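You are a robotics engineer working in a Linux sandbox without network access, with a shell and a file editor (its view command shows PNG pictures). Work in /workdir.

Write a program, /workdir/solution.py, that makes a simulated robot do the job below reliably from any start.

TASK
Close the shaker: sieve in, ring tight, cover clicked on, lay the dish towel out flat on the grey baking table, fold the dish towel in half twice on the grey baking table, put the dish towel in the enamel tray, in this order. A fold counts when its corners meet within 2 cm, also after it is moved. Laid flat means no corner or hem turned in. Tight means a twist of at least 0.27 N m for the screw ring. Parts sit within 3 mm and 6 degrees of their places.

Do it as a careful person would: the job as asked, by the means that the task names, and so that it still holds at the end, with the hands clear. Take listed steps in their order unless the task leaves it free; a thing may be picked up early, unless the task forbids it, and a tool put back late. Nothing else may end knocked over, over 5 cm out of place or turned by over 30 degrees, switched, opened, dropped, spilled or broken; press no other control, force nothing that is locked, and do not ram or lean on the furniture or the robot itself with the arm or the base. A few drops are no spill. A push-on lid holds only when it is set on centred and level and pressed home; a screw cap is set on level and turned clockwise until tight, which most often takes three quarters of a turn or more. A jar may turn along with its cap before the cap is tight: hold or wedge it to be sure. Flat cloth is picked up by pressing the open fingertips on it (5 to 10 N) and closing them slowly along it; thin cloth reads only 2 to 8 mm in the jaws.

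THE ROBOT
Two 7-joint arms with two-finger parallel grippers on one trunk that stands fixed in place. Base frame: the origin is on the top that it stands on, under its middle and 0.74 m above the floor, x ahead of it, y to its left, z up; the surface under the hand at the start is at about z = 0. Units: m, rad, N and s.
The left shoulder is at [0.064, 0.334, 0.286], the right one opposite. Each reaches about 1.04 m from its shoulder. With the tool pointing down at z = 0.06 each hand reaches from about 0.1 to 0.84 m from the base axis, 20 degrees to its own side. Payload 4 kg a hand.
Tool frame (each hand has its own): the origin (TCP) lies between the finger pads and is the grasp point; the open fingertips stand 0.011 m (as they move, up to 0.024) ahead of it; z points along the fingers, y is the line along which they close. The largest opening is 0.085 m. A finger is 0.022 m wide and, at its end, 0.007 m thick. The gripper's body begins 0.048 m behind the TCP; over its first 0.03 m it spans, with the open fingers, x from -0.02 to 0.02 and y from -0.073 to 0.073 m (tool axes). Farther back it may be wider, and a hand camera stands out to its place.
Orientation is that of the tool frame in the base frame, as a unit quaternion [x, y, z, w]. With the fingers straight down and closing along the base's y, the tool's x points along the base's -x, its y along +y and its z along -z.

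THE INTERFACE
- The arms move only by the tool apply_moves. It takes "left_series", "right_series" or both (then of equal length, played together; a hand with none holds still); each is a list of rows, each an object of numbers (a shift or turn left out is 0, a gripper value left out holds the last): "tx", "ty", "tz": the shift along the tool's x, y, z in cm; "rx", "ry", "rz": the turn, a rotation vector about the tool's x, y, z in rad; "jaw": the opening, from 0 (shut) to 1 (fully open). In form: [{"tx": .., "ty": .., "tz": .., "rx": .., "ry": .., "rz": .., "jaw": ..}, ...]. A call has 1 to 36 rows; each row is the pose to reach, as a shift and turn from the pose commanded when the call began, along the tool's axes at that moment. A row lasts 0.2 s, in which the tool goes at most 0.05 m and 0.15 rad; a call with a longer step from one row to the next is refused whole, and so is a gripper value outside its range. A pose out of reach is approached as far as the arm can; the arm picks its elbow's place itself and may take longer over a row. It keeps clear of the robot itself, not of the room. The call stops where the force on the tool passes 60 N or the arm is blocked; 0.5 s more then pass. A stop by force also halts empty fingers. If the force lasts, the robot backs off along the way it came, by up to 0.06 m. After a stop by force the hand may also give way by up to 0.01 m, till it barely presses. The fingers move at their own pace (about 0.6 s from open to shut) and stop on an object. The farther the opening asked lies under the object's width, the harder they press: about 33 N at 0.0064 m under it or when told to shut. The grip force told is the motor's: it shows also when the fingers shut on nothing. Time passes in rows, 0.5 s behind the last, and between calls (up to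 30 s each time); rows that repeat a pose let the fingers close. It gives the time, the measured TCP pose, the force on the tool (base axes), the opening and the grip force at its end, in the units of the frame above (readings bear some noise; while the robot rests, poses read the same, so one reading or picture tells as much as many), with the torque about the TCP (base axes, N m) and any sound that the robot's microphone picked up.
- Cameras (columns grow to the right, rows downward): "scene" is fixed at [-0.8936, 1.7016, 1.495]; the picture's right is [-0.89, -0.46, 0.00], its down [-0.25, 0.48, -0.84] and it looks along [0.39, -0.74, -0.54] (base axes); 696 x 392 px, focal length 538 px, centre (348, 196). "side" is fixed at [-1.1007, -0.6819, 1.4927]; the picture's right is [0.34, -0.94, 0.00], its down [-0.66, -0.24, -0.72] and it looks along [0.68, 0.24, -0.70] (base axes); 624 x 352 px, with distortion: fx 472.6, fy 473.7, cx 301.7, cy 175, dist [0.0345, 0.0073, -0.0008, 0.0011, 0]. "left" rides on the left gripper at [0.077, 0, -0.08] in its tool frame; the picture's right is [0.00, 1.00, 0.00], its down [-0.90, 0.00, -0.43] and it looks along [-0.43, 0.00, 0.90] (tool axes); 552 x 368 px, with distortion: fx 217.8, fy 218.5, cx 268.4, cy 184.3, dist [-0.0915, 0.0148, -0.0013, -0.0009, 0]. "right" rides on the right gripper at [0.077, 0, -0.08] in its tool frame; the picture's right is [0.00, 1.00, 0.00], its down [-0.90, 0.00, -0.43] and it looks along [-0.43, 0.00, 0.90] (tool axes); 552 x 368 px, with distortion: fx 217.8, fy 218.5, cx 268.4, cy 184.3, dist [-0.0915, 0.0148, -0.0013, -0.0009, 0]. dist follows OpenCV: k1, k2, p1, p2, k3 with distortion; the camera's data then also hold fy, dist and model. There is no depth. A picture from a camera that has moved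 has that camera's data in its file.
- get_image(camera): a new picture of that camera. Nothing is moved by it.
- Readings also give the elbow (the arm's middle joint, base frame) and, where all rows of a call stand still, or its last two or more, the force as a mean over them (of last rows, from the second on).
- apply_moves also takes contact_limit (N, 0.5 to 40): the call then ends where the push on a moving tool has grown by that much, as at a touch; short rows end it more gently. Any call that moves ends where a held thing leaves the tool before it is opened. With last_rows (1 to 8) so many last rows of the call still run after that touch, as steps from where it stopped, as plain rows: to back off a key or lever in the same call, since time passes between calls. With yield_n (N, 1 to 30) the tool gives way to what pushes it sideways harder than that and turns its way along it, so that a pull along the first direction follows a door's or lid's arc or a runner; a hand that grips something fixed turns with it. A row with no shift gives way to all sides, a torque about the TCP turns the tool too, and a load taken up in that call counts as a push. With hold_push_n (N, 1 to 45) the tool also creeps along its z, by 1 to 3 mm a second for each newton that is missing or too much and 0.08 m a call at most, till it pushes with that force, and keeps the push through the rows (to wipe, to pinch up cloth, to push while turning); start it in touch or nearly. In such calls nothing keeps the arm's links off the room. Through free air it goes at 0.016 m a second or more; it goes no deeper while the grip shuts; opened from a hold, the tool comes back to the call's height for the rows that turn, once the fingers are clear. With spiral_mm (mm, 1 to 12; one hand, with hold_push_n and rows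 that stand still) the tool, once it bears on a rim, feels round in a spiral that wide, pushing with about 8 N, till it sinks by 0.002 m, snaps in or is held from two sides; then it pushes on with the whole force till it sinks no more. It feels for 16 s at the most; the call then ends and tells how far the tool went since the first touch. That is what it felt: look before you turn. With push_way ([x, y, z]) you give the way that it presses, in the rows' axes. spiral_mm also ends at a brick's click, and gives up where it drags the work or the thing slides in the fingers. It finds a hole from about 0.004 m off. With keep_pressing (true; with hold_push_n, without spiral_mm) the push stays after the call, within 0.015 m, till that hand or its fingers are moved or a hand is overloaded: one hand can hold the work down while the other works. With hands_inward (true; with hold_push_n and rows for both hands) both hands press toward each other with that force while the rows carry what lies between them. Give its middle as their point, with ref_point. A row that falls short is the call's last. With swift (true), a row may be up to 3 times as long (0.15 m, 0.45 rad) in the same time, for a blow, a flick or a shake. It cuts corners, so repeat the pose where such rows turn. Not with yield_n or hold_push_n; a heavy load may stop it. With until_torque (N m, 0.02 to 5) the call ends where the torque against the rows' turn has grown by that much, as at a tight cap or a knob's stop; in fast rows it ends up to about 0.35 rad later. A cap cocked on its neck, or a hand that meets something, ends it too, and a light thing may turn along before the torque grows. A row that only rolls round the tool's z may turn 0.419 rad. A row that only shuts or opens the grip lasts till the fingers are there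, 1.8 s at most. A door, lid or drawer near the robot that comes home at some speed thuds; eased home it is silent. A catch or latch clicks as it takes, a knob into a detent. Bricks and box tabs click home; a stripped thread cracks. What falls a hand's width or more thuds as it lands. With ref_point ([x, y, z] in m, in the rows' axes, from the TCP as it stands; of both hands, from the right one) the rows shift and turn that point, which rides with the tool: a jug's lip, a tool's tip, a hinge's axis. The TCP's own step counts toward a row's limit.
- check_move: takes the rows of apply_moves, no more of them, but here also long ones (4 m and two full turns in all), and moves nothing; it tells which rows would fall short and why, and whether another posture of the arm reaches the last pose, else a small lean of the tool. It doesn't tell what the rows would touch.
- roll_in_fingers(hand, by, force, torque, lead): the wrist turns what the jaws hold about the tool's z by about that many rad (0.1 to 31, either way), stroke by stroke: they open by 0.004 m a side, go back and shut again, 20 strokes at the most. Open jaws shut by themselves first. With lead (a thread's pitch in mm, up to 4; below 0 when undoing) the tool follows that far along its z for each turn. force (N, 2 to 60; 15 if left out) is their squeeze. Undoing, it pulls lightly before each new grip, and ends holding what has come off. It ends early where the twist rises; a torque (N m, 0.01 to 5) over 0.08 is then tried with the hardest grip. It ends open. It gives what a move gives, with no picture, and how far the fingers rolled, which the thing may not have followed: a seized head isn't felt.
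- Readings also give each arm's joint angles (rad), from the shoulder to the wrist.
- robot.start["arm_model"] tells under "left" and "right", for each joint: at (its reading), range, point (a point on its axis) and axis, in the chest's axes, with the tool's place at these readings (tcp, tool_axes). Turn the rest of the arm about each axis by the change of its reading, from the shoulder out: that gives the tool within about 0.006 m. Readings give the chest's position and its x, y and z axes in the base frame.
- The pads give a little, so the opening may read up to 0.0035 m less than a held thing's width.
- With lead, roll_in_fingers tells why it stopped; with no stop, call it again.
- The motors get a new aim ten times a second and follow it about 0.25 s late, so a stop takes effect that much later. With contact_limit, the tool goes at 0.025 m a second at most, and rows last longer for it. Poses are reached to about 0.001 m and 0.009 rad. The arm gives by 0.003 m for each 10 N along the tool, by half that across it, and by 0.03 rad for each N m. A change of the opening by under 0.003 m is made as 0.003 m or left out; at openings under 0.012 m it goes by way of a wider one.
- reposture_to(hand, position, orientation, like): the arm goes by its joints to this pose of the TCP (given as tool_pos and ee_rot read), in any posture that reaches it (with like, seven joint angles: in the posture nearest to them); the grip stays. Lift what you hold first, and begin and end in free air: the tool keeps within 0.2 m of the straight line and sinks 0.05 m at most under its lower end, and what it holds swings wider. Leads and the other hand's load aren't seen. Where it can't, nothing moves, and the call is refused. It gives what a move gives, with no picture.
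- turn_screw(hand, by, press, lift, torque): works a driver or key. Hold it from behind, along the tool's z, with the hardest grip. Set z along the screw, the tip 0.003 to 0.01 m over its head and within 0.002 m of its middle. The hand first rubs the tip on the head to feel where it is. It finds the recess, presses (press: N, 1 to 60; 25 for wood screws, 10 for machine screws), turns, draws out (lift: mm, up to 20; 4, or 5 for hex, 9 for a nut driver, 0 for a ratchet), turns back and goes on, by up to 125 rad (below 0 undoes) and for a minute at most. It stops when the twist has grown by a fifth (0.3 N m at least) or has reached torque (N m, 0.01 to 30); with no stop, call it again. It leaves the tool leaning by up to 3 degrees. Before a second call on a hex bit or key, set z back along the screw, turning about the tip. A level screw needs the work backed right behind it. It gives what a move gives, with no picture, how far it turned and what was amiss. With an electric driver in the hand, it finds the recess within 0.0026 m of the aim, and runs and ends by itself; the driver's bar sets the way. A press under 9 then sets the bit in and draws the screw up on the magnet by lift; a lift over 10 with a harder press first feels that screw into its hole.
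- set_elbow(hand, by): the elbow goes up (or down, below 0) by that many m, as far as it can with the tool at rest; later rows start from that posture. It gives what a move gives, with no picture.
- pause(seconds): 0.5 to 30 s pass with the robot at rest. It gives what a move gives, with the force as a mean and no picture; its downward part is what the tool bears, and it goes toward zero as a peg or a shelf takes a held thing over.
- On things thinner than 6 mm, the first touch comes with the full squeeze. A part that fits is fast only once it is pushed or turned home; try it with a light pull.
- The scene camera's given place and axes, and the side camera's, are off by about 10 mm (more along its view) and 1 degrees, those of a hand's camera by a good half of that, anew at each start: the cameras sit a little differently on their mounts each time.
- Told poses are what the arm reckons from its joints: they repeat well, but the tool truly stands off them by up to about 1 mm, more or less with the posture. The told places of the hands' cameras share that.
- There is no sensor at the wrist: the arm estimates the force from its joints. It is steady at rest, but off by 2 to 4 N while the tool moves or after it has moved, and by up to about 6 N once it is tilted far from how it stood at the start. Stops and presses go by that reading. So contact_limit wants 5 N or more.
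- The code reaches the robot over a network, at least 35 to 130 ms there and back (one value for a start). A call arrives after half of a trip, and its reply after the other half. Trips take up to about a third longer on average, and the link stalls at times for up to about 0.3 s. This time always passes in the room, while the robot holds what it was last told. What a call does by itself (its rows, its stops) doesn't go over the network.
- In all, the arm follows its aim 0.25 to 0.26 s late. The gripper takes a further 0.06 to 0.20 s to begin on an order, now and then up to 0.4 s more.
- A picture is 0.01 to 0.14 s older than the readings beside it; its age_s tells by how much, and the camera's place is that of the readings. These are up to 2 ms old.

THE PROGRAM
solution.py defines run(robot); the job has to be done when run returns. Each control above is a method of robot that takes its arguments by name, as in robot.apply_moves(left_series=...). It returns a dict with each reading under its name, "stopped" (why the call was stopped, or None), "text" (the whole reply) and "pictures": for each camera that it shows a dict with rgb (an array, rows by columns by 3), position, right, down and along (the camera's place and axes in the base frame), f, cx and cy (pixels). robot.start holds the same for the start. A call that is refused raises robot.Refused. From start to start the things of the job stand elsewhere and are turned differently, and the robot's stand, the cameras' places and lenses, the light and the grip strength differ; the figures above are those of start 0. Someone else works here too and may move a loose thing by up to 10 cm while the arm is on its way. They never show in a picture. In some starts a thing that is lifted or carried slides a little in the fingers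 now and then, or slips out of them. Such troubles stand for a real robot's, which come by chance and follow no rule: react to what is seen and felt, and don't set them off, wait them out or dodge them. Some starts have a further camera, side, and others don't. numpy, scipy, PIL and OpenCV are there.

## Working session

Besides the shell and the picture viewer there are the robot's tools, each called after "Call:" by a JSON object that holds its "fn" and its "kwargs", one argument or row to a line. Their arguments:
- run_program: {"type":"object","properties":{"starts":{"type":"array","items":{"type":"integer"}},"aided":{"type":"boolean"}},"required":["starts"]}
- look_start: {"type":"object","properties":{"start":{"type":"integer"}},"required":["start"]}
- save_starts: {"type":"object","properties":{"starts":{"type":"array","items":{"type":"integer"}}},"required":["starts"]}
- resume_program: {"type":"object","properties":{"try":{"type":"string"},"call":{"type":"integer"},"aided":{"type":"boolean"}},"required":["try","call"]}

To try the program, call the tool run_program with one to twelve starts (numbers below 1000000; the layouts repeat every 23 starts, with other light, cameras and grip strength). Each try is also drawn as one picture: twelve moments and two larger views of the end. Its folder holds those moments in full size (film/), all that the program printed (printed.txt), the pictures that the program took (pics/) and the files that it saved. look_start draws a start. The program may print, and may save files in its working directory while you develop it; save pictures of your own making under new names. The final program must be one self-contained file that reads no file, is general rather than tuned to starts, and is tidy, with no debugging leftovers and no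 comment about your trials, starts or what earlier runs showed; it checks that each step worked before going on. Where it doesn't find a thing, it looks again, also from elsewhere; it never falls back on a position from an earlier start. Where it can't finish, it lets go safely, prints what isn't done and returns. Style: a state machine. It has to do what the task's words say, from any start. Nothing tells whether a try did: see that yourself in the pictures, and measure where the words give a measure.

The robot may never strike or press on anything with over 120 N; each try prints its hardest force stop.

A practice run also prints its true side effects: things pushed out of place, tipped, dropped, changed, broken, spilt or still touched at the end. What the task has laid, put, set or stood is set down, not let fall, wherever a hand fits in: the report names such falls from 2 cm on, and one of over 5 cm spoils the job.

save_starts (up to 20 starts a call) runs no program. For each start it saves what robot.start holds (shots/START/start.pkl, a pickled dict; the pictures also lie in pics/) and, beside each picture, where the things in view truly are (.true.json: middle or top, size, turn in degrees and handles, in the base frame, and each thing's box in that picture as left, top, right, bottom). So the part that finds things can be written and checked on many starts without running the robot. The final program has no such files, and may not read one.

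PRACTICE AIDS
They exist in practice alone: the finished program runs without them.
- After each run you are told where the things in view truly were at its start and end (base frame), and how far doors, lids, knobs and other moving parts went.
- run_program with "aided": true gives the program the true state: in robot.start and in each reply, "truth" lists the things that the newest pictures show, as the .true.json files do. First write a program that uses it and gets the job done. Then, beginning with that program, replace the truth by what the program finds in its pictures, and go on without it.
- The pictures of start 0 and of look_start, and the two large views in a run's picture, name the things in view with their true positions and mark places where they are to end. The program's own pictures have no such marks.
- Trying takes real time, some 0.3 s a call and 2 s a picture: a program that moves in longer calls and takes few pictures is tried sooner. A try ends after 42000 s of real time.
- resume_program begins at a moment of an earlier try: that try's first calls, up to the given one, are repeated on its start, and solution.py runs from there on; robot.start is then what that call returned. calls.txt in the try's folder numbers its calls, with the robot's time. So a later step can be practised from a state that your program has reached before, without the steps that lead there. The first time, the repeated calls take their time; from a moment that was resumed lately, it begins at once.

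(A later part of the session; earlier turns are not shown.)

Call:
{"fn": "run_program", "kwargs": {
  "starts": [300,301,302,303,304,305,306,307,308,309,310,311],
  "aided": false
}}

```text
start 300: the program crashed; ended at 315 s after 153 calls; force stops 0; side effects: dish towel is still touched; picture: runs/112_start300/film.png
truly, at the start (base frame, m): sieve top middle [0.254, 0.226, 0.022], turned 124.0 degrees; screw ring middle [0.042, 0.196, 0.02], turned 74.0 degrees; dust cover middle [0.105, 0.069, 0.019], turned 72.0 degrees; dish towel middle [0.198, -0.257, 0.027], its own corners [[0.27, -0.358, 0.001], [0.169, -0.237, 0.001], [0.074, -0.198, 0.001], [0.274, -0.305, 0.048]], 15% lying open; grey baking table top [0.33, -0.23, 0.0], turned 90.0 degrees; towel tray top [0.174, -0.555, 0.004], turned -91.0 degrees; enamel tray middle [0.174, -0.555, 0.014], turned -91.0 degrees
truly, at the end (base frame, m): sieve top middle [0.193, 0.123, 0.1], turned 78.0 degrees; screw ring middle [0.193, 0.123, 0.094], turned -155.0 degrees; dust cover middle [0.193, 0.123, 0.108], turned 42.0 degrees; dish towel middle [0.578, -0.07, 0.009], its own corners [[0.519, -0.242, 0.016], [0.665, 0.128, 0.001], [0.452, 0.133, 0.002], [0.52, -0.27, 0.026]], 46% lying open; grey baking table top [0.33, -0.23, 0.0], turned 90.0 degrees; towel tray top [0.174, -0.555, 0.004], turned -91.0 degrees
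Traceback (most recent call last):
  File "solution.py", line 1992, in run
    Job(robot).run()
    ~~~~~~~~~~~~~~^^
  File "solution.py", line 1852, in run
    name = state.action()
  File "solution.py", line 1927, in spread
    self.spreading.spread(self.hem, self.outline.centre)
    ~~~~~~~~~~~~~~~~~~~~~^^^^^^^^^^^^^^^^^^^^^^^^^^^^^^^
  File "solution.py", line 1562, in spread
    self.check_layers(HANDS, THINNEST, 0.005)
    ~~~~~~~~~~~~~~~~~^^^^^^^^^^^^^^^^^^^^^^^^
TypeError: Towel.check_layers() takes 3 positional arguments but 4 were given

start 301: the program crashed; ended at 426 s after 212 calls; force stops 0; side effects: dish towel is still touched; picture: runs/112_start301/film.png
truly, at the start (base frame, m): sieve top middle [0.165, 0.235, 0.022], turned -178.0 degrees; screw ring middle [0.239, 0.202, 0.02], turned -97.0 degrees; dust cover middle [0.033, 0.177, 0.019], turned 113.0 degrees; dish towel middle [0.242, -0.225, 0.029], its own corners [[0.319, -0.31, 0.001], [0.211, -0.21, 0.001], [0.09, -0.17, 0.001], [0.323, -0.282, 0.038]], 16% lying open; grey baking table top [0.33, -0.23, 0.0], turned 90.0 degrees; towel tray top [0.171, -0.57, 0.004], turned -112.0 degrees; enamel tray middle [0.171, -0.57, 0.014], turned -112.0 degrees; shaker can middle [0.195, 0.125, 0.055], turned -90.0 degrees
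truly, at the end (base frame, m): sieve top middle [0.198, 0.125, 0.1], turned 137.0 degrees; screw ring middle [0.198, 0.124, 0.094], turned -107.0 degrees; dust cover middle [0.198, 0.124, 0.108], turned 82.0 degrees; dish towel middle [0.547, -0.062, 0.006], its own corners [[0.603, -0.358, 0.001], [0.387, 0.071, 0.001], [0.638, 0.223, 0.037], [0.394, -0.166, 0.023]], 58% lying open; grey baking table top [0.33, -0.23, 0.0], turned 90.0 degrees; towel tray top [0.171, -0.57, 0.004], turned -112.0 degrees; shaker can middle [0.198, 0.124, 0.055], turned -103.0 degrees; pink mailer back wall middle [0.418, -0.21, -0.356], turned to -0.0 degrees (shut 90.0, open 0.0); pink mailer middle [0.315, -0.21, -0.356], turned -90.0 degrees; pink mailer left back ear middle [0.417, -0.075, -0.356], turned to 0.0 degrees (shut 90.0, open 0.0); small drying board middle [0.135, 0.16, 0.006], turned -90.0 degrees; pink mailer left outer wall middle [0.315, -0.065, -0.356], turned to 0.0 degrees (shut 90.0, open 0.0); pink mailer lid middle [0.52, -0.21, -0.356], turned to -0.0 degrees (shut 90.0, open 0.0); pink mailer left lid wing middle [0.52, -0.085, -0.356], turned to 0.0 degrees (shut 90.0, open 0.0); pink mailer front wall middle [0.212, -0.21, -0.356], turned to 0.0 degrees (shut 90.0, open 0.0)
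truly, parts that move: pink mailer left inner wall turns from 90 (shut) to 0 (open) degrees: 0 at the start, 0 to 0 on the way, 0 at the end; pink mailer left front ear turns from 90 (shut) to 0 (open) degrees: -0 at the start, -0 to -0 on the way, -0 at the end; pink mailer left outer wall turns from 90 (shut) to 0 (open) degrees: 0 at the start, 0 to 0 on the way, 0 at the end; pink mailer back wall turns from 90 (shut) to 0 (open) degrees: -0 at the start, -0 to -0 on the way, -0 at the end; pink mailer right outer wall turns from 90 (shut) to 0 (open) degrees: -0 at the start, -0 to -0 on the way, -0 at the end; pink mailer front wall turns from 90 (shut) to 0 (open) degrees: 0 at the start, 0 to 0 on the way, 0 at the end; pink mailer right front ear turns from 90 (shut) to 0 (open) degrees: -0 at the start, -0 to -0 on the way, -0 at the end; pink mailer right inner wall turns from 90 (shut) to 0 (open) degrees: 0 at the start, 0 to 0 on the way, 0 at the end
ring, at 75 s: the ring is not where it lay
ring, at 104 s: a pose was out of reach
Traceback (most recent call last):
  File "solution.py", line 1992, in run
    Job(robot).run()
    ~~~~~~~~~~~~~~^^
  File "solution.py", line 1852, in run
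    name = state.action()
  File "solution.py", line 1927, in spread
    self.spreading.spread(self.hem, self.outline.centre)
    ~~~~~~~~~~~~~~~~~~~~~^^^^^^^^^^^^^^^^^^^^^^^^^^^^^^^
  File "solution.py", line 1562, in spread
    self.check_layers(HANDS, THINNEST, 0.005)
    ~~~~~~~~~~~~~~~~~^^^^^^^^^^^^^^^^^^^^^^^^
TypeError: Towel.check_layers() takes 3 positional arguments but 4 were given

start 302: the program crashed; ended at 331 s after 152 calls; force stops 0; side effects: dish towel is still touched; picture: runs/112_start302/film.png
truly, at the start (base frame, m): sieve top middle [0.226, 0.212, 0.022], turned 130.0 degrees; screw ring middle [0.041, 0.22, 0.02], turned -144.0 degrees; dust cover middle [0.112, 0.088, 0.019], turned 70.0 degrees; dish towel middle [0.156, -0.186, 0.025], its own corners [[0.227, -0.292, 0.001], [0.125, -0.169, 0.001], [0.03, -0.14, 0.003], [0.232, -0.243, 0.026]], 15% lying open; grey baking table top [0.33, -0.23, 0.0], turned 90.0 degrees; towel tray top [0.129, -0.594, 0.004], turned -90.0 degrees
truly, at the end (base frame, m): sieve top middle [0.197, 0.125, 0.1], turned -4.0 degrees; screw ring middle [0.197, 0.125, 0.094], turned -8.0 degrees; dust cover middle [0.197, 0.125, 0.109], turned 34.0 degrees; dish towel middle [0.557, 0.055, 0.006], its own corners [[0.647, -0.23, 0.001], [0.484, 0.127, 0.001], [0.589, 0.309, 0.037], [0.371, -0.061, 0.025]], 65% lying open; grey baking table top [0.33, -0.23, 0.0], turned 90.0 degrees; towel tray top [0.129, -0.594, 0.004], turned -90.0 degrees; shaker can middle [0.197, 0.125, 0.055], turned -103.0 degrees; small drying board middle [0.135, 0.16, 0.006], turned -90.0 degrees; pink mailer left back ear middle [0.417, -0.075, -0.356], turned to 0.0 degrees (shut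 90.0, open 0.0); pink mailer left outer wall middle [0.315, -0.065, -0.356], turned to 0.0 degrees (shut 90.0, open 0.0); pink mailer left inner wall middle [0.315, 0.014, -0.356], turned to 0.0 degrees (shut 90.0, open 0.0); pink mailer left lid wing middle [0.52, -0.085, -0.356], turned to 0.0 degrees (shut 90.0, open 0.0); pink mailer back wall middle [0.418, -0.21, -0.356], turned to -0.0 degrees (shut 90.0, open 0.0); pink mailer middle [0.315, -0.21, -0.356], turned -90.0 degrees
truly, parts that move: pink mailer left inner wall turns from 90 (shut) to 0 (open) degrees: 0 at the start, 0 to 0 on the way, 0 at the end; pink mailer left outer wall turns from 90 (shut) to 0 (open) degrees: 0 at the start, 0 to 0 on the way, 0 at the end; pink mailer front wall turns from 90 (shut) to 0 (open) degrees: 0 at the start, 0 to 0 on the way, 0 at the end; pink mailer right outer wall turns from 90 (shut) to 0 (open) degrees: -0 at the start, -0 to -0 on the way, -0 at the end; pink mailer back wall turns from 90 (shut) to 0 (open) degrees: -0 at the start, -0 to -0 on the way, -0 at the end; pink mailer left back ear turns from 90 (shut) to 0 (open) degrees: 0 at the start, 0 to 0 on the way, 0 at the end; pink mailer right inner wall turns from 90 (shut) to 0 (open) degrees: 0 at the start, 0 to 0 on the way, 0 at the end; pink mailer right lid wing turns from 90 (shut) to 0 (open) degrees: 0 at the start, 0 to 0 on the way, 0 at the end
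Traceback (most recent call last):
  File "solution.py", line 1992, in run
    Job(robot).run()
    ~~~~~~~~~~~~~~^^
  File "solution.py", line 1852, in run
    name = state.action()
  File "solution.py", line 1927, in spread
    self.spreading.spread(self.hem, self.outline.centre)
    ~~~~~~~~~~~~~~~~~~~~~^^^^^^^^^^^^^^^^^^^^^^^^^^^^^^^
  File "solution.py", line 1562, in spread
    self.check_layers(HANDS, THINNEST, 0.005)
    ~~~~~~~~~~~~~~~~~^^^^^^^^^^^^^^^^^^^^^^^^
TypeError: Towel.check_layers() takes 3 positional arguments but 4 were given

start 303: the program crashed; ended at 352 s after 171 calls; force stops 0; side effects: dish towel is still touched; picture: runs/112_start303/film.png
truly, at the start (base frame, m): sieve top middle [0.263, 0.229, 0.018], turned -85.0 degrees; screw ring middle [0.047, 0.229, 0.02], turned -90.0 degrees; dust cover middle [0.08, 0.115, 0.019], turned -90.0 degrees; dish towel middle [0.193, -0.237, 0.025], its own corners [[0.267, -0.345, 0.001], [0.157, -0.23, 0.001], [0.082, -0.209, 0.013], [0.257, -0.311, 0.041]], 16% lying open; grey baking table top [0.33, -0.23, 0.0], turned 90.0 degrees; towel tray top [0.133, -0.55, 0.004], turned -100.0 degrees
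truly, at the end (base frame, m): sieve top middle [0.196, 0.125, 0.1], turned -37.0 degrees; screw ring middle [0.196, 0.125, 0.094], turned 40.0 degrees; dust cover middle [0.196, 0.125, 0.108], turned -120.0 degrees; dish towel middle [0.548, -0.018, 0.006], its own corners [[0.589, -0.296, 0.041], [0.416, 0.12, 0.022], [0.632, 0.264, 0.011], [0.384, -0.132, 0.001]], 55% lying open; grey baking table top [0.33, -0.23, 0.0], turned 90.0 degrees; towel tray top [0.133, -0.55, 0.004], turned -100.0 degrees; shaker can middle [0.196, 0.125, 0.055], turned -103.0 degrees; small drying board middle [0.135, 0.16, 0.006], turned -90.0 degrees
Traceback (most recent call last):
  File "solution.py", line 1992, in run
    Job(robot).run()
    ~~~~~~~~~~~~~~^^
  File "solution.py", line 1852, in run
    name = state.action()
  File "solution.py", line 1927, in spread
    self.spreading.spread(self.hem, self.outline.centre)
    ~~~~~~~~~~~~~~~~~~~~~^^^^^^^^^^^^^^^^^^^^^^^^^^^^^^^
  File "solution.py", line 1562, in spread
    self.check_layers(HANDS, THINNEST, 0.005)
    ~~~~~~~~~~~~~~~~~^^^^^^^^^^^^^^^^^^^^^^^^
TypeError: Towel.check_layers() takes 3 positional arguments but 4 were given

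start 304: the program crashed; ended at 314 s after 154 calls; force stops 0; side effects: dish towel is still touched; picture: runs/112_start304/film.png
truly, at the start (base frame, m): sieve top middle [0.208, 0.229, 0.022], turned 171.0 degrees; screw ring middle [0.08, 0.208, 0.02], turned -90.0 degrees; dust cover middle [0.061, 0.131, 0.019], turned 2.0 degrees; dish towel middle [0.148, -0.19, 0.028], its own corners [[0.232, -0.289, 0.001], [0.115, -0.183, 0.001], [0.006, -0.162, 0.001], [0.242, -0.234, 0.043]], 16% lying open; grey baking table top [0.33, -0.23, 0.0], turned 90.0 degrees; towel tray top [0.142, -0.667, 0.004], turned -102.0 degrees; shaker can middle [0.195, 0.125, 0.055], turned -90.0 degrees
truly, at the end (base frame, m): sieve top middle [0.194, 0.127, 0.1], turned 165.0 degrees; screw ring middle [0.195, 0.126, 0.094], turned 39.0 degrees; dust cover middle [0.195, 0.126, 0.108], turned -28.0 degrees; dish towel middle [0.541, 0.01, 0.004], its own corners [[0.619, -0.249, 0.021], [0.362, 0.107, 0.023], [0.587, 0.308, 0.011], [0.403, -0.092, 0.001]], 60% lying open; grey baking table top [0.33, -0.23, 0.0], turned 90.0 degrees; towel tray top [0.142, -0.667, 0.004], turned -102.0 degrees; shaker can middle [0.195, 0.126, 0.055], turned -103.0 degrees; small drying board middle [0.135, 0.16, 0.006], turned -90.0 degrees; pink mailer tuck flap middle [0.617, -0.21, -0.356], turned to -0.0 degrees (shut 90.0, open 0.0); pink mailer left inner wall middle [0.315, 0.014, -0.356], turned to 0.0 degrees (shut 90.0, open 0.0); pink mailer lid middle [0.52, -0.21, -0.356], turned to -0.0 degrees (shut 90.0, open 0.0); pink mailer left outer wall middle [0.315, -0.065, -0.356], turned to 0.0 degrees (shut 90.0, open 0.0); pink mailer left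 back ear middle [0.417, -0.075, -0.356], turned to 0.0 degrees (shut 90.0, open 0.0); pink mailer left lid wing middle [0.52, -0.085, -0.356], turned to 0.0 degrees (shut 90.0, open 0.0)
truly, parts that move: pink mailer left inner wall turns from 90 (shut) to 0 (open) degrees: 0 at the start, 0 to 0 on the way, 0 at the end; pink mailer left front ear turns from 90 (shut) to 0 (open) degrees: -0 at the start, -0 to -0 on the way, -0 at the end; pink mailer front wall turns from 90 (shut) to 0 (open) degrees: 0 at the start, 0 to 0 on the way, 0 at the end; pink mailer right front ear turns from 90 (shut) to 0 (open) degrees: -0 at the start, -0 to -0 on the way, -0 at the end; pink mailer right outer wall turns from 90 (shut) to 0 (open) degrees: -0 at the start, -0 to -0 on the way, -0 at the end; pink mailer right inner wall turns from 90 (shut) to 0 (open) degrees: 0 at the start, 0 to 0 on the way, 0 at the end; pink mailer back wall turns from 90 (shut) to 0 (open) degrees: -0 at the start, -0 to -0 on the way, -0 at the end; pink mailer left outer wall turns from 90 (shut) to 0 (open) degrees: 0 at the start, 0 to 0 on the way, 0 at the end
Traceback (most recent call last):
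  File "solution.py", line 1992, in run
    Job(robot).run()
    ~~~~~~~~~~~~~~^^
  File "solution.py", line 1852, in run
    name = state.action()
  File "solution.py", line 1927, in spread
    self.spreading.spread(self.hem, self.outline.centre)
    ~~~~~~~~~~~~~~~~~~~~~^^^^^^^^^^^^^^^^^^^^^^^^^^^^^^^
  File "solution.py", line 1562, in spread
    self.check_layers(HANDS, THINNEST, 0.005)
    ~~~~~~~~~~~~~~~~~^^^^^^^^^^^^^^^^^^^^^^^^
TypeError: Towel.check_layers() takes 3 positional arguments but 4 were given

start 305: the program crashed; ended at 340 s after 151 calls; force stops 0; side effects: dish towel is still touched; picture: runs/112_start305/film.png
truly, at the start (base frame, m): sieve top middle [0.216, 0.207, 0.022], turned -63.0 degrees; screw ring middle [0.049, 0.214, 0.02], turned 28.0 degrees; dust cover middle [0.107, 0.112, 0.019], turned 44.0 degrees; dish towel middle [0.157, -0.206, 0.027], its own corners [[0.221, -0.309, 0.001], [0.12, -0.196, 0.001], [0.02, -0.173, 0.002], [0.231, -0.275, 0.044]], 15% lying open; grey baking table top [0.33, -0.23, 0.0], turned 90.0 degrees; towel tray top [0.133, -0.656, 0.004], turned -70.0 degrees; enamel tray middle [0.133, -0.656, 0.014], turned -70.0 degrees; shaker can middle [0.195, 0.125, 0.055], turned -90.0 degrees
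truly, at the end (base frame, m): sieve top middle [0.197, 0.125, 0.1], turned 149.0 degrees; screw ring middle [0.196, 0.125, 0.094], turned 162.0 degrees; dust cover middle [0.196, 0.125, 0.108], turned 14.0 degrees; dish towel middle [0.527, -0.01, 0.006], its own corners [[0.621, -0.298, 0.006], [0.351, 0.099, 0.001], [0.607, 0.265, 0.036], [0.387, -0.123, 0.023]], 58% lying open; grey baking table top [0.33, -0.23, 0.0], turned 90.0 degrees; towel tray top [0.133, -0.656, 0.004], turned -70.0 degrees; shaker can middle [0.196, 0.125, 0.055], turned -102.0 degrees; small drying board middle [0.135, 0.16, 0.006], turned -90.0 degrees; pink mailer left back ear middle [0.417, -0.075, -0.356], turned to 0.0 degrees (shut 90.0, open 0.0); pink mailer back wall middle [0.418, -0.21, -0.356], turned to -0.0 degrees (shut 90.0, open 0.0); pink mailer left outer wall middle [0.315, -0.065, -0.356], turned to 0.0 degrees (shut 90.0, open 0.0); pink mailer middle [0.315, -0.21, -0.356], turned -90.0 degrees; pink mailer left lid wing middle [0.52, -0.085, -0.356], turned to 0.0 degrees (shut 90.0, open 0.0); pink mailer left inner wall middle [0.315, 0.014, -0.356], turned to 0.0 degrees (shut 90.0, open 0.0); pink mailer lid middle [0.519, -0.21, -0.356], turned to -0.0 degrees (shut 90.0, open 0.0); pink mailer left front ear middle [0.213, -0.075, -0.356], turned to -0.0 degrees (shut 90.0, open 0.0)
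truly, parts that move: pink mailer left inner wall turns from 90 (shut) to 0 (open) degrees: 0 at the start, 0 to 0 on the way, 0 at the end; pink mailer left outer wall turns from 90 (shut) to 0 (open) degrees: 0 at the start, 0 to 0 on the way, 0 at the end; pink mailer left front ear turns from 90 (shut) to 0 (open) degrees: -0 at the start, -0 to -0 on the way, -0 at the end; pink mailer right front ear turns from 90 (shut) to 0 (open) degrees: -0 at the start, -0 to -0 on the way, -0 at the end; pink mailer front wall turns from 90 (shut) to 0 (open) degrees: 0 at the start, 0 to 0 on the way, 0 at the end; pink mailer right outer wall turns from 90 (shut) to 0 (open) degrees: -0 at the start, -0 to -0 on the way, -0 at the end; pink mailer right inner wall turns from 90 (shut) to 0 (open) degrees: 0 at the start, 0 to 0 on the way, 0 at the end; pink mailer back wall turns from 90 (shut) to 0 (open) degrees: -0 at the start, -0 to -0 on the way, -0 at the end
Traceback (most recent call last):
  File "solution.py", line 1992, in run
    Job(robot).run()
    ~~~~~~~~~~~~~~^^
  File "solution.py", line 1852, in run
    name = state.action()
  File "solution.py", line 1927, in spread
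    self.spreading.spread(self.hem, self.outline.centre)
    ~~~~~~~~~~~~~~~~~~~~~^^^^^^^^^^^^^^^^^^^^^^^^^^^^^^^
  File "solution.py", line 1562, in spread
    self.check_layers(HANDS, THINNEST, 0.005)
    ~~~~~~~~~~~~~~~~~^^^^^^^^^^^^^^^^^^^^^^^^
TypeError: Towel.check_layers() takes 3 positional arguments but 4 were given

start 306: the program crashed; ended at 367 s after 169 calls; force stops 0; side effects: dish towel is still touched; picture: runs/112_start306/film.png
truly, at the start (base frame, m): sieve top middle [0.193, 0.221, 0.022], turned -117.0 degrees; screw ring middle [0.101, 0.219, 0.02], turned -133.0 degrees; dust cover middle [0.08, 0.115, 0.019], turned -90.0 degrees; dish towel middle [0.235, -0.193, 0.026], its own corners [[0.314, -0.284, 0.001], [0.196, -0.189, 0.001], [0.096, -0.183, 0.001], [0.328, -0.225, 0.034]], 16% lying open; grey baking table top [0.33, -0.23, 0.0], turned 90.0 degrees; towel tray top [0.185, -0.639, 0.004], turned -97.0 degrees; enamel tray middle [0.185, -0.639, 0.014], turned -97.0 degrees
truly, at the end (base frame, m): sieve top middle [0.196, 0.123, 0.101], turned 80.0 degrees; screw ring middle [0.195, 0.124, 0.094], turned 1.0 degrees; dust cover middle [0.195, 0.124, 0.108], turned -152.0 degrees; dish towel middle [0.554, 0.046, 0.007], its own corners [[0.46, -0.123, 0.001], [0.599, 0.324, 0.02], [0.355, 0.163, 0.025], [0.59, -0.17, 0.02]], 56% lying open; grey baking table top [0.33, -0.23, 0.0], turned 90.0 degrees; towel tray top [0.185, -0.639, 0.004], turned -97.0 degrees; shaker can middle [0.195, 0.124, 0.055], turned -102.0 degrees; small drying board middle [0.135, 0.161, 0.006], turned -90.0 degrees
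truly, parts that move: pink mailer left front ear turns from 90 (shut) to 0 (open) degrees: -0 at the start, -0 to -0 on the way, -0 at the end; pink mailer front wall turns from 90 (shut) to 0 (open) degrees: 0 at the start, 0 to 0 on the way, 0 at the end; pink mailer right front ear turns from 90 (shut) to 0 (open) degrees: -0 at the start, -0 to -0 on the way, -0 at the end
cover, at 188 s: the cover is not where it lay
Traceback (most recent call last):
  File "solution.py", line 1992, in run
    Job(robot).run()
    ~~~~~~~~~~~~~~^^
  File "solution.py", line 1852, in run
    name = state.action()
  File "solution.py", line 1927, in spread
    self.spreading.spread(self.hem, self.outline.centre)
    ~~~~~~~~~~~~~~~~~~~~~^^^^^^^^^^^^^^^^^^^^^^^^^^^^^^^
  File "solution.py", line 1562, in spread
    self.check_layers(HANDS, THINNEST, 0.005)
    ~~~~~~~~~~~~~~~~~^^^^^^^^^^^^^^^^^^^^^^^^
TypeError: Towel.check_layers() takes 3 positional arguments but 4 were given

start 307: the program crashed; ended at 470 s after 246 calls; force stops 0; side effects: dish towel is still touched; picture: runs/112_start307/film.png
truly, at the start (base frame, m): sieve top middle [0.006, 0.217, 0.018], turned 163.0 degrees; screw ring middle [0.096, 0.196, 0.02], turned 16.0 degrees; dust cover middle [0.118, 0.056, 0.017], turned -78.0 degrees; dish towel middle [0.173, -0.23, 0.026], its own corners [[0.254, -0.334, 0.001], [0.147, -0.233, 0.001], [0.03, -0.201, 0.027], [0.237, -0.292, 0.055]], 20% lying open; grey baking table top [0.33, -0.23, 0.0], turned 90.0 degrees; towel tray top [0.125, -0.642, 0.004], turned -79.0 degrees
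truly, at the end (base frame, m): sieve top middle [0.195, 0.127, 0.1], turned 120.0 degrees; screw ring middle [0.195, 0.127, 0.094], turned 146.0 degrees; dust cover middle [0.195, 0.127, 0.108], turned 161.0 degrees; dish towel middle [0.531, -0.044, 0.008], its own corners [[0.603, -0.314, 0.04], [0.368, 0.069, 0.03], [0.616, 0.253, 0.002], [0.418, -0.135, 0.001]], 56% lying open; grey baking table top [0.33, -0.23, 0.0], turned 90.0 degrees; towel tray top [0.125, -0.642, 0.004], turned -79.0 degrees; shaker can middle [0.195, 0.127, 0.055], turned -104.0 degrees; small drying board middle [0.136, 0.16, 0.006], turned -90.0 degrees; pink mailer left inner wall middle [0.315, 0.014, -0.356], turned to 0.0 degrees (shut 90.0, open 0.0); pink mailer right lid wing middle [0.52, -0.334, -0.356], turned to 0.0 degrees (shut 90.0, open 0.0); pink mailer tuck flap middle [0.617, -0.21, -0.356], turned to -0.0 degrees (shut 90.0, open 0.0); pink mailer lid middle [0.52, -0.21, -0.356], turned to -0.0 degrees (shut 90.0, open 0.0); pink mailer left outer wall middle [0.315, -0.065, -0.356], turned to 0.0 degrees (shut 90.0, open 0.0); pink mailer left back ear middle [0.417, -0.075, -0.356], turned to 0.0 degrees (shut 90.0, open 0.0); pink mailer right back ear middle [0.417, -0.345, -0.356], turned to 0.0 degrees (shut 90.0, open 0.0)
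truly, parts that move: pink mailer left inner wall turns from 90 (shut) to 0 (open) degrees: 0 at the start, 0 to 0 on the way, 0 at the end; pink mailer left front ear turns from 90 (shut) to 0 (open) degrees: -0 at the start, -0 to -0 on the way, -0 at the end; pink mailer left outer wall turns from 90 (shut) to 0 (open) degrees: 0 at the start, 0 to 0 on the way, 0 at the end; pink mailer right front ear turns from 90 (shut) to 0 (open) degrees: -0 at the start, -0 to -0 on the way, -0 at the end; pink mailer right outer wall turns from 90 (shut) to 0 (open) degrees: -0 at the start, -0 to -0 on the way, -0 at the end; pink mailer front wall turns from 90 (shut) to 0 (open) degrees: 0 at the start, 0 to 0 on the way, 0 at the end; pink mailer right inner wall turns from 90 (shut) to 0 (open) degrees: 0 at the start, 0 to 0 on the way, 0 at the end; pink mailer right back ear turns from 90 (shut) to 0 (open) degrees: 0 at the start, 0 to 0 on the way, 0 at the end
cover, at 221 s: a pose was out of reach
letting go: a pose was out of reach
letting go: a pose was out of reach
letting go: a pose was out of reach
Traceback (most recent call last):
  File "solution.py", line 1992, in run
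    Job(robot).run()
    ~~~~~~~~~~~~~~^^
  File "solution.py", line 1852, in run
    name = state.action()
  File "solution.py", line 1927, in spread
    self.spreading.spread(self.hem, self.outline.centre)
    ~~~~~~~~~~~~~~~~~~~~~^^^^^^^^^^^^^^^^^^^^^^^^^^^^^^^
  File "solution.py", line 1562, in spread
    self.check_layers(HANDS, THINNEST, 0.005)
    ~~~~~~~~~~~~~~~~~^^^^^^^^^^^^^^^^^^^^^^^^
TypeError: Towel.check_layers() takes 3 positional arguments but 4 were given

start 308: the program crashed; ended at 407 s after 201 calls; force stops 0; side effects: dish towel is still touched; picture: runs/112_start308/film.png
truly, at the start (base frame, m): sieve top middle [0.241, 0.228, 0.022], turned 9.0 degrees; screw ring middle [0.009, 0.194, 0.018], turned 60.0 degrees; dust cover middle [0.08, 0.115, 0.019], turned -90.0 degrees; dish towel middle [0.192, -0.187, 0.032], its own corners [[0.292, -0.253, 0.001], [0.152, -0.182, 0.001], [0.053, -0.187, 0.001], [0.256, -0.223, 0.039]], 14% lying open; grey baking table top [0.33, -0.23, 0.0], turned 90.0 degrees; towel tray top [0.172, -0.652, 0.004], turned -71.0 degrees; enamel tray middle [0.172, -0.652, 0.014], turned -71.0 degrees
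truly, at the end (base frame, m): screw ring middle [0.199, 0.122, 0.094], turned 126.0 degrees; dust cover middle [0.199, 0.122, 0.108], turned -120.0 degrees; dish towel middle [0.515, -0.022, 0.006], its own corners [[0.602, -0.286, 0.032], [0.351, 0.066, 0.049], [0.588, 0.276, 0.001], [0.388, -0.118, 0.001]], 58% lying open; grey baking table top [0.33, -0.23, 0.0], turned 90.0 degrees; towel tray top [0.172, -0.652, 0.004], turned -71.0 degrees; shaker can middle [0.199, 0.122, 0.055], turned -103.0 degrees; small drying board middle [0.135, 0.161, 0.006], turned -90.0 degrees; pink mailer left front ear middle [0.213, -0.075, -0.356], turned to -0.0 degrees (shut 90.0, open 0.0)
truly, parts that move: pink mailer left front ear turns from 90 (shut) to 0 (open) degrees: -0 at the start, -0 to -0 on the way, -0 at the end; pink mailer front wall turns from 90 (shut) to 0 (open) degrees: 0 at the start, 0 to 0 on the way, 0 at the end; pink mailer right front ear turns from 90 (shut) to 0 (open) degrees: -0 at the start, -0 to -0 on the way, -0 at the end
Traceback (most recent call last):
  File "solution.py", line 1992, in run
    Job(robot).run()
    ~~~~~~~~~~~~~~^^
  File "solution.py", line 1852, in run
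    name = state.action()
  File "solution.py", line 1927, in spread
    self.spreading.spread(self.hem, self.outline.centre)
    ~~~~~~~~~~~~~~~~~~~~~^^^^^^^^^^^^^^^^^^^^^^^^^^^^^^^
  File "solution.py", line 1562, in spread
    self.check_layers(HANDS, THINNEST, 0.005)
    ~~~~~~~~~~~~~~~~~^^^^^^^^^^^^^^^^^^^^^^^^
TypeError: Towel.check_layers() takes 3 positional arguments but 4 were given

start 309: the program ran to its end; ended at 410 s after 241 calls; force stops 0; side effects: none; picture: runs/112_start309/film.png
truly, at the start (base frame, m): sieve top middle [0.222, 0.224, 0.022], turned 30.0 degrees; screw ring middle [0.019, 0.167, 0.02], turned -67.0 degrees; dust cover middle [0.111, 0.092, 0.019], turned 30.0 degrees; dish towel middle [0.215, -0.18, 0.029], its own corners [[0.274, -0.283, 0.001], [0.179, -0.166, 0.001], [0.077, -0.135, 0.001], [0.304, -0.244, 0.036]], 16% lying open; grey baking table top [0.33, -0.23, 0.0], turned 90.0 degrees; towel tray top [0.129, -0.595, 0.004], turned -89.0 degrees
truly, at the end (base frame, m): sieve top middle [0.196, 0.125, 0.1], turned -101.0 degrees; screw ring middle [0.195, 0.125, 0.094], turned 56.0 degrees; dust cover middle [0.195, 0.125, 0.109], turned -1.0 degrees; dish towel middle [0.215, -0.18, 0.029], its own corners [[0.274, -0.283, 0.001], [0.179, -0.166, 0.001], [0.077, -0.135, 0.001], [0.304, -0.244, 0.036]], 16% lying open; grey baking table top [0.33, -0.23, 0.0], turned 90.0 degrees; towel tray top [0.129, -0.595, 0.004], turned -89.0 degrees; shaker can middle [0.195, 0.125, 0.055], turned -102.0 degrees; small drying board middle [0.135, 0.161, 0.006], turned -90.0 degrees
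cover, at 237 s: the cover did not click on
cover, at 290 s: the can cannot be made out
cover, at 358 s: the cover did not click on
cover, at 408 s: the can cannot be made out
Not done: cover clicked on, towel laid flat, first fold, second fold, towel in the tray

start 310: the program crashed; ended at 364 s after 182 calls; force stops 0; side effects: dish towel is still touched; picture: runs/112_start310/film.png
truly, at the start (base frame, m): sieve top middle [0.218, 0.235, 0.022], turned -178.0 degrees; screw ring middle [0.005, 0.157, 0.017], turned 34.0 degrees; dust cover middle [0.103, 0.096, 0.019], turned 86.0 degrees; dish towel middle [0.235, -0.176, 0.029], its own corners [[0.303, -0.28, 0.001], [0.201, -0.161, 0.001], [0.111, -0.14, 0.001], [0.3, -0.235, 0.033]], 15% lying open; grey baking table top [0.33, -0.23, 0.0], turned 90.0 degrees; towel tray top [0.138, -0.6, 0.004], turned -111.0 degrees; enamel tray middle [0.138, -0.6, 0.014], turned -111.0 degrees; shaker can middle [0.195, 0.125, 0.055], turned -90.0 degrees
truly, at the end (base frame, m): sieve top middle [0.197, 0.125, 0.1], turned 167.0 degrees; screw ring middle [0.197, 0.125, 0.094], turned 90.0 degrees; dust cover middle [0.197, 0.125, 0.108], turned 56.0 degrees; dish towel middle [0.59, 0.037, 0.007], its own corners [[0.63, -0.24, 0.001], [0.468, 0.214, 0.002], [0.691, 0.253, 0.035], [0.514, -0.11, 0.001]], 45% lying open; grey baking table top [0.33, -0.23, 0.0], turned 90.0 degrees; towel tray top [0.138, -0.6, 0.004], turned -111.0 degrees
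truly, parts that move: pink mailer front wall turns from 90 (shut) to 0 (open) degrees: 0 at the start, 0 to 0 on the way, 0 at the end
Traceback (most recent call last):
  File "solution.py", line 1992, in run
    Job(robot).run()
    ~~~~~~~~~~~~~~^^
  File "solution.py", line 1852, in run
    name = state.action()
  File "solution.py", line 1927, in spread
    self.spreading.spread(self.hem, self.outline.centre)
    ~~~~~~~~~~~~~~~~~~~~~^^^^^^^^^^^^^^^^^^^^^^^^^^^^^^^
  File "solution.py", line 1562, in spread
    self.check_layers(HANDS, THINNEST, 0.005)
    ~~~~~~~~~~~~~~~~~^^^^^^^^^^^^^^^^^^^^^^^^
TypeError: Towel.check_layers() takes 3 positional arguments but 4 were given

start 311: the program crashed; ended at 314 s after 143 calls; force stops 0; side effects: dish towel is still touched; picture: runs/112_start311/film.png
truly, at the start (base frame, m): sieve top middle [0.224, 0.229, 0.022], turned 156.0 degrees; screw ring middle [0.1, 0.175, 0.02], turned -76.0 degrees; dust cover middle [0.105, 0.076, 0.019], turned 52.0 degrees; dish towel middle [0.217, -0.214, 0.024], its own corners [[0.298, -0.321, 0.001], [0.182, -0.218, 0.001], [0.099, -0.217, 0.01], [0.297, -0.241, 0.032]], 18% lying open; grey baking table top [0.33, -0.23, 0.0], turned 90.0 degrees; towel tray top [0.125, -0.637, 0.004], turned -85.0 degrees; enamel tray middle [0.125, -0.637, 0.014], turned -85.0 degrees
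truly, at the end (base frame, m): sieve top middle [0.199, 0.126, 0.1], turned 38.0 degrees; screw ring middle [0.199, 0.126, 0.094], turned 66.0 degrees; dust cover middle [0.199, 0.126, 0.108], turned 22.0 degrees; dish towel middle [0.526, -0.017, 0.004], its own corners [[0.578, -0.305, 0.038], [0.368, 0.102, 0.04], [0.609, 0.283, 0.01], [0.371, -0.137, 0.003]], 58% lying open; grey baking table top [0.33, -0.23, 0.0], turned 90.0 degrees; towel tray top [0.125, -0.637, 0.004], turned -85.0 degrees; shaker can middle [0.199, 0.126, 0.055], turned -103.0 degrees; small drying board middle [0.137, 0.161, 0.006], turned -90.0 degrees; pink mailer tuck flap middle [0.617, -0.21, -0.356], turned to -0.0 degrees (shut 90.0, open 0.0); pink mailer right lid wing middle [0.52, -0.334, -0.356], turned to 0.0 degrees (shut 90.0, open 0.0); pink mailer lid middle [0.52, -0.21, -0.356], turned to -0.0 degrees (shut 90.0, open 0.0)
truly, parts that move: pink mailer back wall turns from 90 (shut) to 0 (open) degrees: -0 at the start, -0 to -0 on the way, -0 at the end; pink mailer right lid wing turns from 90 (shut) to 0 (open) degrees: 0 at the start, 0 to 0 on the way, 0 at the end; pink mailer lid turns from 90 (shut) to 0 (open) degrees: -0 at the start, -0 to -0 on the way, -0 at the end; pink mailer tuck flap turns from 90 (shut) to 0 (open) degrees: -0 at the start, -0 to -0 on the way, -0 at the end
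Traceback (most recent call last):
  File "solution.py", line 1992, in run
    Job(robot).run()
    ~~~~~~~~~~~~~~^^
  File "solution.py", line 1852, in run
    name = state.action()
  File "solution.py", line 1927, in spread
    self.spreading.spread(self.hem, self.outline.centre)
    ~~~~~~~~~~~~~~~~~~~~~^^^^^^^^^^^^^^^^^^^^^^^^^^^^^^^
  File "solution.py", line 1562, in spread
    self.check_layers(HANDS, THINNEST, 0.005)
    ~~~~~~~~~~~~~~~~~^^^^^^^^^^^^^^^^^^^^^^^^
TypeError: Towel.check_layers() takes 3 positional arguments but 4 were given
```

```bash
cd /workdir; for d in runs/112_*; do echo "== $d $(tail -1 $d/calls.txt)"; cut -c1-150 $d/printed.txt; done
```

```text
== runs/112_start300 153 315.1 s apply_moves
Traceback (most recent call last):
  File "solution.py", line 1992, in run
    Job(robot).run()
    ~~~~~~~~~~~~~~^^
  File "solution.py", line 1852, in run
    name = state.action()
  File "solution.py", line 1927, in spread
    self.spreading.spread(self.hem, self.outline.centre)
    ~~~~~~~~~~~~~~~~~~~~~^^^^^^^^^^^^^^^^^^^^^^^^^^^^^^^
  File "solution.py", line 1562, in spread
    self.check_layers(HANDS, THINNEST, 0.005)
    ~~~~~~~~~~~~~~~~~^^^^^^^^^^^^^^^^^^^^^^^^
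TypeError: Towel.check_layers() takes 3 positional arguments but 4 were given
== runs/112_start301 212 426.3 s apply_moves
ring, at 75 s: the ring is not where it lay
ring, at 104 s: a pose was out of reach
Traceback (most recent call last):
  File "solution.py", line 1992, in run
    Job(robot).run()
    ~~~~~~~~~~~~~~^^
  File "solution.py", line 1852, in run
    name = state.action()
  File "solution.py", line 1927, in spread
    self.spreading.spread(self.hem, self.outline.centre)
    ~~~~~~~~~~~~~~~~~~~~~^^^^^^^^^^^^^^^^^^^^^^^^^^^^^^^
  File "solution.py", line 1562, in spread
    self.check_layers(HANDS, THINNEST, 0.005)
    ~~~~~~~~~~~~~~~~~^^^^^^^^^^^^^^^^^^^^^^^^
TypeError: Towel.check_layers() takes 3 positional arguments but 4 were given
== runs/112_start302 152 330.6 s apply_moves
Traceback (most recent call last):
  File "solution.py", line 1992, in run
    Job(robot).run()
    ~~~~~~~~~~~~~~^^
  File "solution.py", line 1852, in run
    name = state.action()
  File "solution.py", line 1927, in spread
    self.spreading.spread(self.hem, self.outline.centre)
    ~~~~~~~~~~~~~~~~~~~~~^^^^^^^^^^^^^^^^^^^^^^^^^^^^^^^
  File "solution.py", line 1562, in spread
    self.check_layers(HANDS, THINNEST, 0.005)
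    ~~~~~~~~~~~~~~~~~^^^^^^^^^^^^^^^^^^^^^^^^
TypeError: Towel.check_layers() takes 3 positional arguments but 4 were given
== runs/112_start303 171 351.7 s apply_moves
Traceback (most recent call last):
  File "solution.py", line 1992, in run
    Job(robot).run()
    ~~~~~~~~~~~~~~^^
  File "solution.py", line 1852, in run
    name = state.action()
  File "solution.py", line 1927, in spread
    self.spreading.spread(self.hem, self.outline.centre)
    ~~~~~~~~~~~~~~~~~~~~~^^^^^^^^^^^^^^^^^^^^^^^^^^^^^^^
  File "solution.py", line 1562, in spread
    self.check_layers(HANDS, THINNEST, 0.005)
    ~~~~~~~~~~~~~~~~~^^^^^^^^^^^^^^^^^^^^^^^^
TypeError: Towel.check_layers() takes 3 positional arguments but 4 were given
== runs/112_start304 154 313.8 s apply_moves
Traceback (most recent call last):
  File "solution.py", line 1992, in run
    Job(robot).run()
    ~~~~~~~~~~~~~~^^
  File "solution.py", line 1852, in run
    name = state.action()
  File "solution.py", line 1927, in spread
    self.spreading.spread(self.hem, self.outline.centre)
    ~~~~~~~~~~~~~~~~~~~~~^^^^^^^^^^^^^^^^^^^^^^^^^^^^^^^
  File "solution.py", line 1562, in spread
    self.check_layers(HANDS, THINNEST, 0.005)
    ~~~~~~~~~~~~~~~~~^^^^^^^^^^^^^^^^^^^^^^^^
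TypeError: Towel.check_layers() takes 3 positional arguments but 4 were given
== runs/112_start305 151 340.2 s apply_moves
Traceback (most recent call last):
  File "solution.py", line 1992, in run
    Job(robot).run()
    ~~~~~~~~~~~~~~^^
  File "solution.py", line 1852, in run
    name = state.action()
  File "solution.py", line 1927, in spread
    self.spreading.spread(self.hem, self.outline.centre)
    ~~~~~~~~~~~~~~~~~~~~~^^^^^^^^^^^^^^^^^^^^^^^^^^^^^^^
  File "solution.py", line 1562, in spread
    self.check_layers(HANDS, THINNEST, 0.005)
    ~~~~~~~~~~~~~~~~~^^^^^^^^^^^^^^^^^^^^^^^^
TypeError: Towel.check_layers() takes 3 positional arguments but 4 were given
== runs/112_start306 169 366.8 s apply_moves
cover, at 188 s: the cover is not where it lay
Traceback (most recent call last):
  File "solution.py", line 1992, in run
    Job(robot).run()
    ~~~~~~~~~~~~~~^^
  File "solution.py", line 1852, in run
    name = state.action()
  File "solution.py", line 1927, in spread
    self.spreading.spread(self.hem, self.outline.centre)
    ~~~~~~~~~~~~~~~~~~~~~^^^^^^^^^^^^^^^^^^^^^^^^^^^^^^^
  File "solution.py", line 1562, in spread
    self.check_layers(HANDS, THINNEST, 0.005)
    ~~~~~~~~~~~~~~~~~^^^^^^^^^^^^^^^^^^^^^^^^
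TypeError: Towel.check_layers() takes 3 positional arguments but 4 were given
== runs/112_start307 246 469.8 s apply_moves
cover, at 221 s: a pose was out of reach
letting go: a pose was out of reach
letting go: a pose was out of reach
letting go: a pose was out of reach
Traceback (most recent call last):
  File "solution.py", line 1992, in run
    Job(robot).run()
    ~~~~~~~~~~~~~~^^
  File "solution.py", line 1852, in run
    name = state.action()
  File "solution.py", line 1927, in spread
    self.spreading.spread(self.hem, self.outline.centre)
    ~~~~~~~~~~~~~~~~~~~~~^^^^^^^^^^^^^^^^^^^^^^^^^^^^^^^
  File "solution.py", line 1562, in spread
    self.check_layers(HANDS, THINNEST, 0.005)
    ~~~~~~~~~~~~~~~~~^^^^^^^^^^^^^^^^^^^^^^^^
TypeError: Towel.check_layers() takes 3 positional arguments but 4 were given
== runs/112_start308 201 406.7 s apply_moves
Traceback (most recent call last):
  File "solution.py", line 1992, in run
    Job(robot).run()
    ~~~~~~~~~~~~~~^^
  File "solution.py", line 1852, in run
    name = state.action()
  File "solution.py", line 1927, in spread
    self.spreading.spread(self.hem, self.outline.centre)
    ~~~~~~~~~~~~~~~~~~~~~^^^^^^^^^^^^^^^^^^^^^^^^^^^^^^^
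  File "solution.py", line 1562, in spread
    self.check_layers(HANDS, THINNEST, 0.005)
    ~~~~~~~~~~~~~~~~~^^^^^^^^^^^^^^^^^^^^^^^^
TypeError: Towel.check_layers() takes 3 positional arguments but 4 were given
== runs/112_start309 241 409.9 s apply_moves
cover, at 237 s: the cover did not click on
cover, at 290 s: the can cannot be made out
cover, at 358 s: the cover did not click on
cover, at 408 s: the can cannot be made out
Not done: cover clicked on, towel laid flat, first fold, second fold, towel in the tray
== runs/112_start310 182 363.8 s apply_moves
Traceback (most recent call last):
  File "solution.py", line 1992, in run
    Job(robot).run()
    ~~~~~~~~~~~~~~^^
  File "solution.py", line 1852, in run
    name = state.action()
  File "solution.py", line 1927, in spread
    self.spreading.spread(self.hem, self.outline.centre)
    ~~~~~~~~~~~~~~~~~~~~~^^^^^^^^^^^^^^^^^^^^^^^^^^^^^^^
  File "solution.py", line 1562, in spread
    self.check_layers(HANDS, THINNEST, 0.005)
    ~~~~~~~~~~~~~~~~~^^^^^^^^^^^^^^^^^^^^^^^^
TypeError: Towel.check_layers() takes 3 positional arguments but 4 were given
== runs/112_start311 143 314.4 s apply_moves
Traceback (most recent call last):
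  File "solution.py", line 1992, in run
    Job(robot).run()
    ~~~~~~~~~~~~~~^^
  File "solution.py", line 1852, in run
    name = state.action()
  File "solution.py", line 1927, in spread
    self.spreading.spread(self.hem, self.outline.centre)
    ~~~~~~~~~~~~~~~~~~~~~^^^^^^^^^^^^^^^^^^^^^^^^^^^^^^^
  File "solution.py", line 1562, in spread
    self.check_layers(HANDS, THINNEST, 0.005)
    ~~~~~~~~~~~~~~~~~^^^^^^^^^^^^^^^^^^^^^^^^
TypeError: Towel.check_layers() takes 3 positional arguments but 4 were given
```

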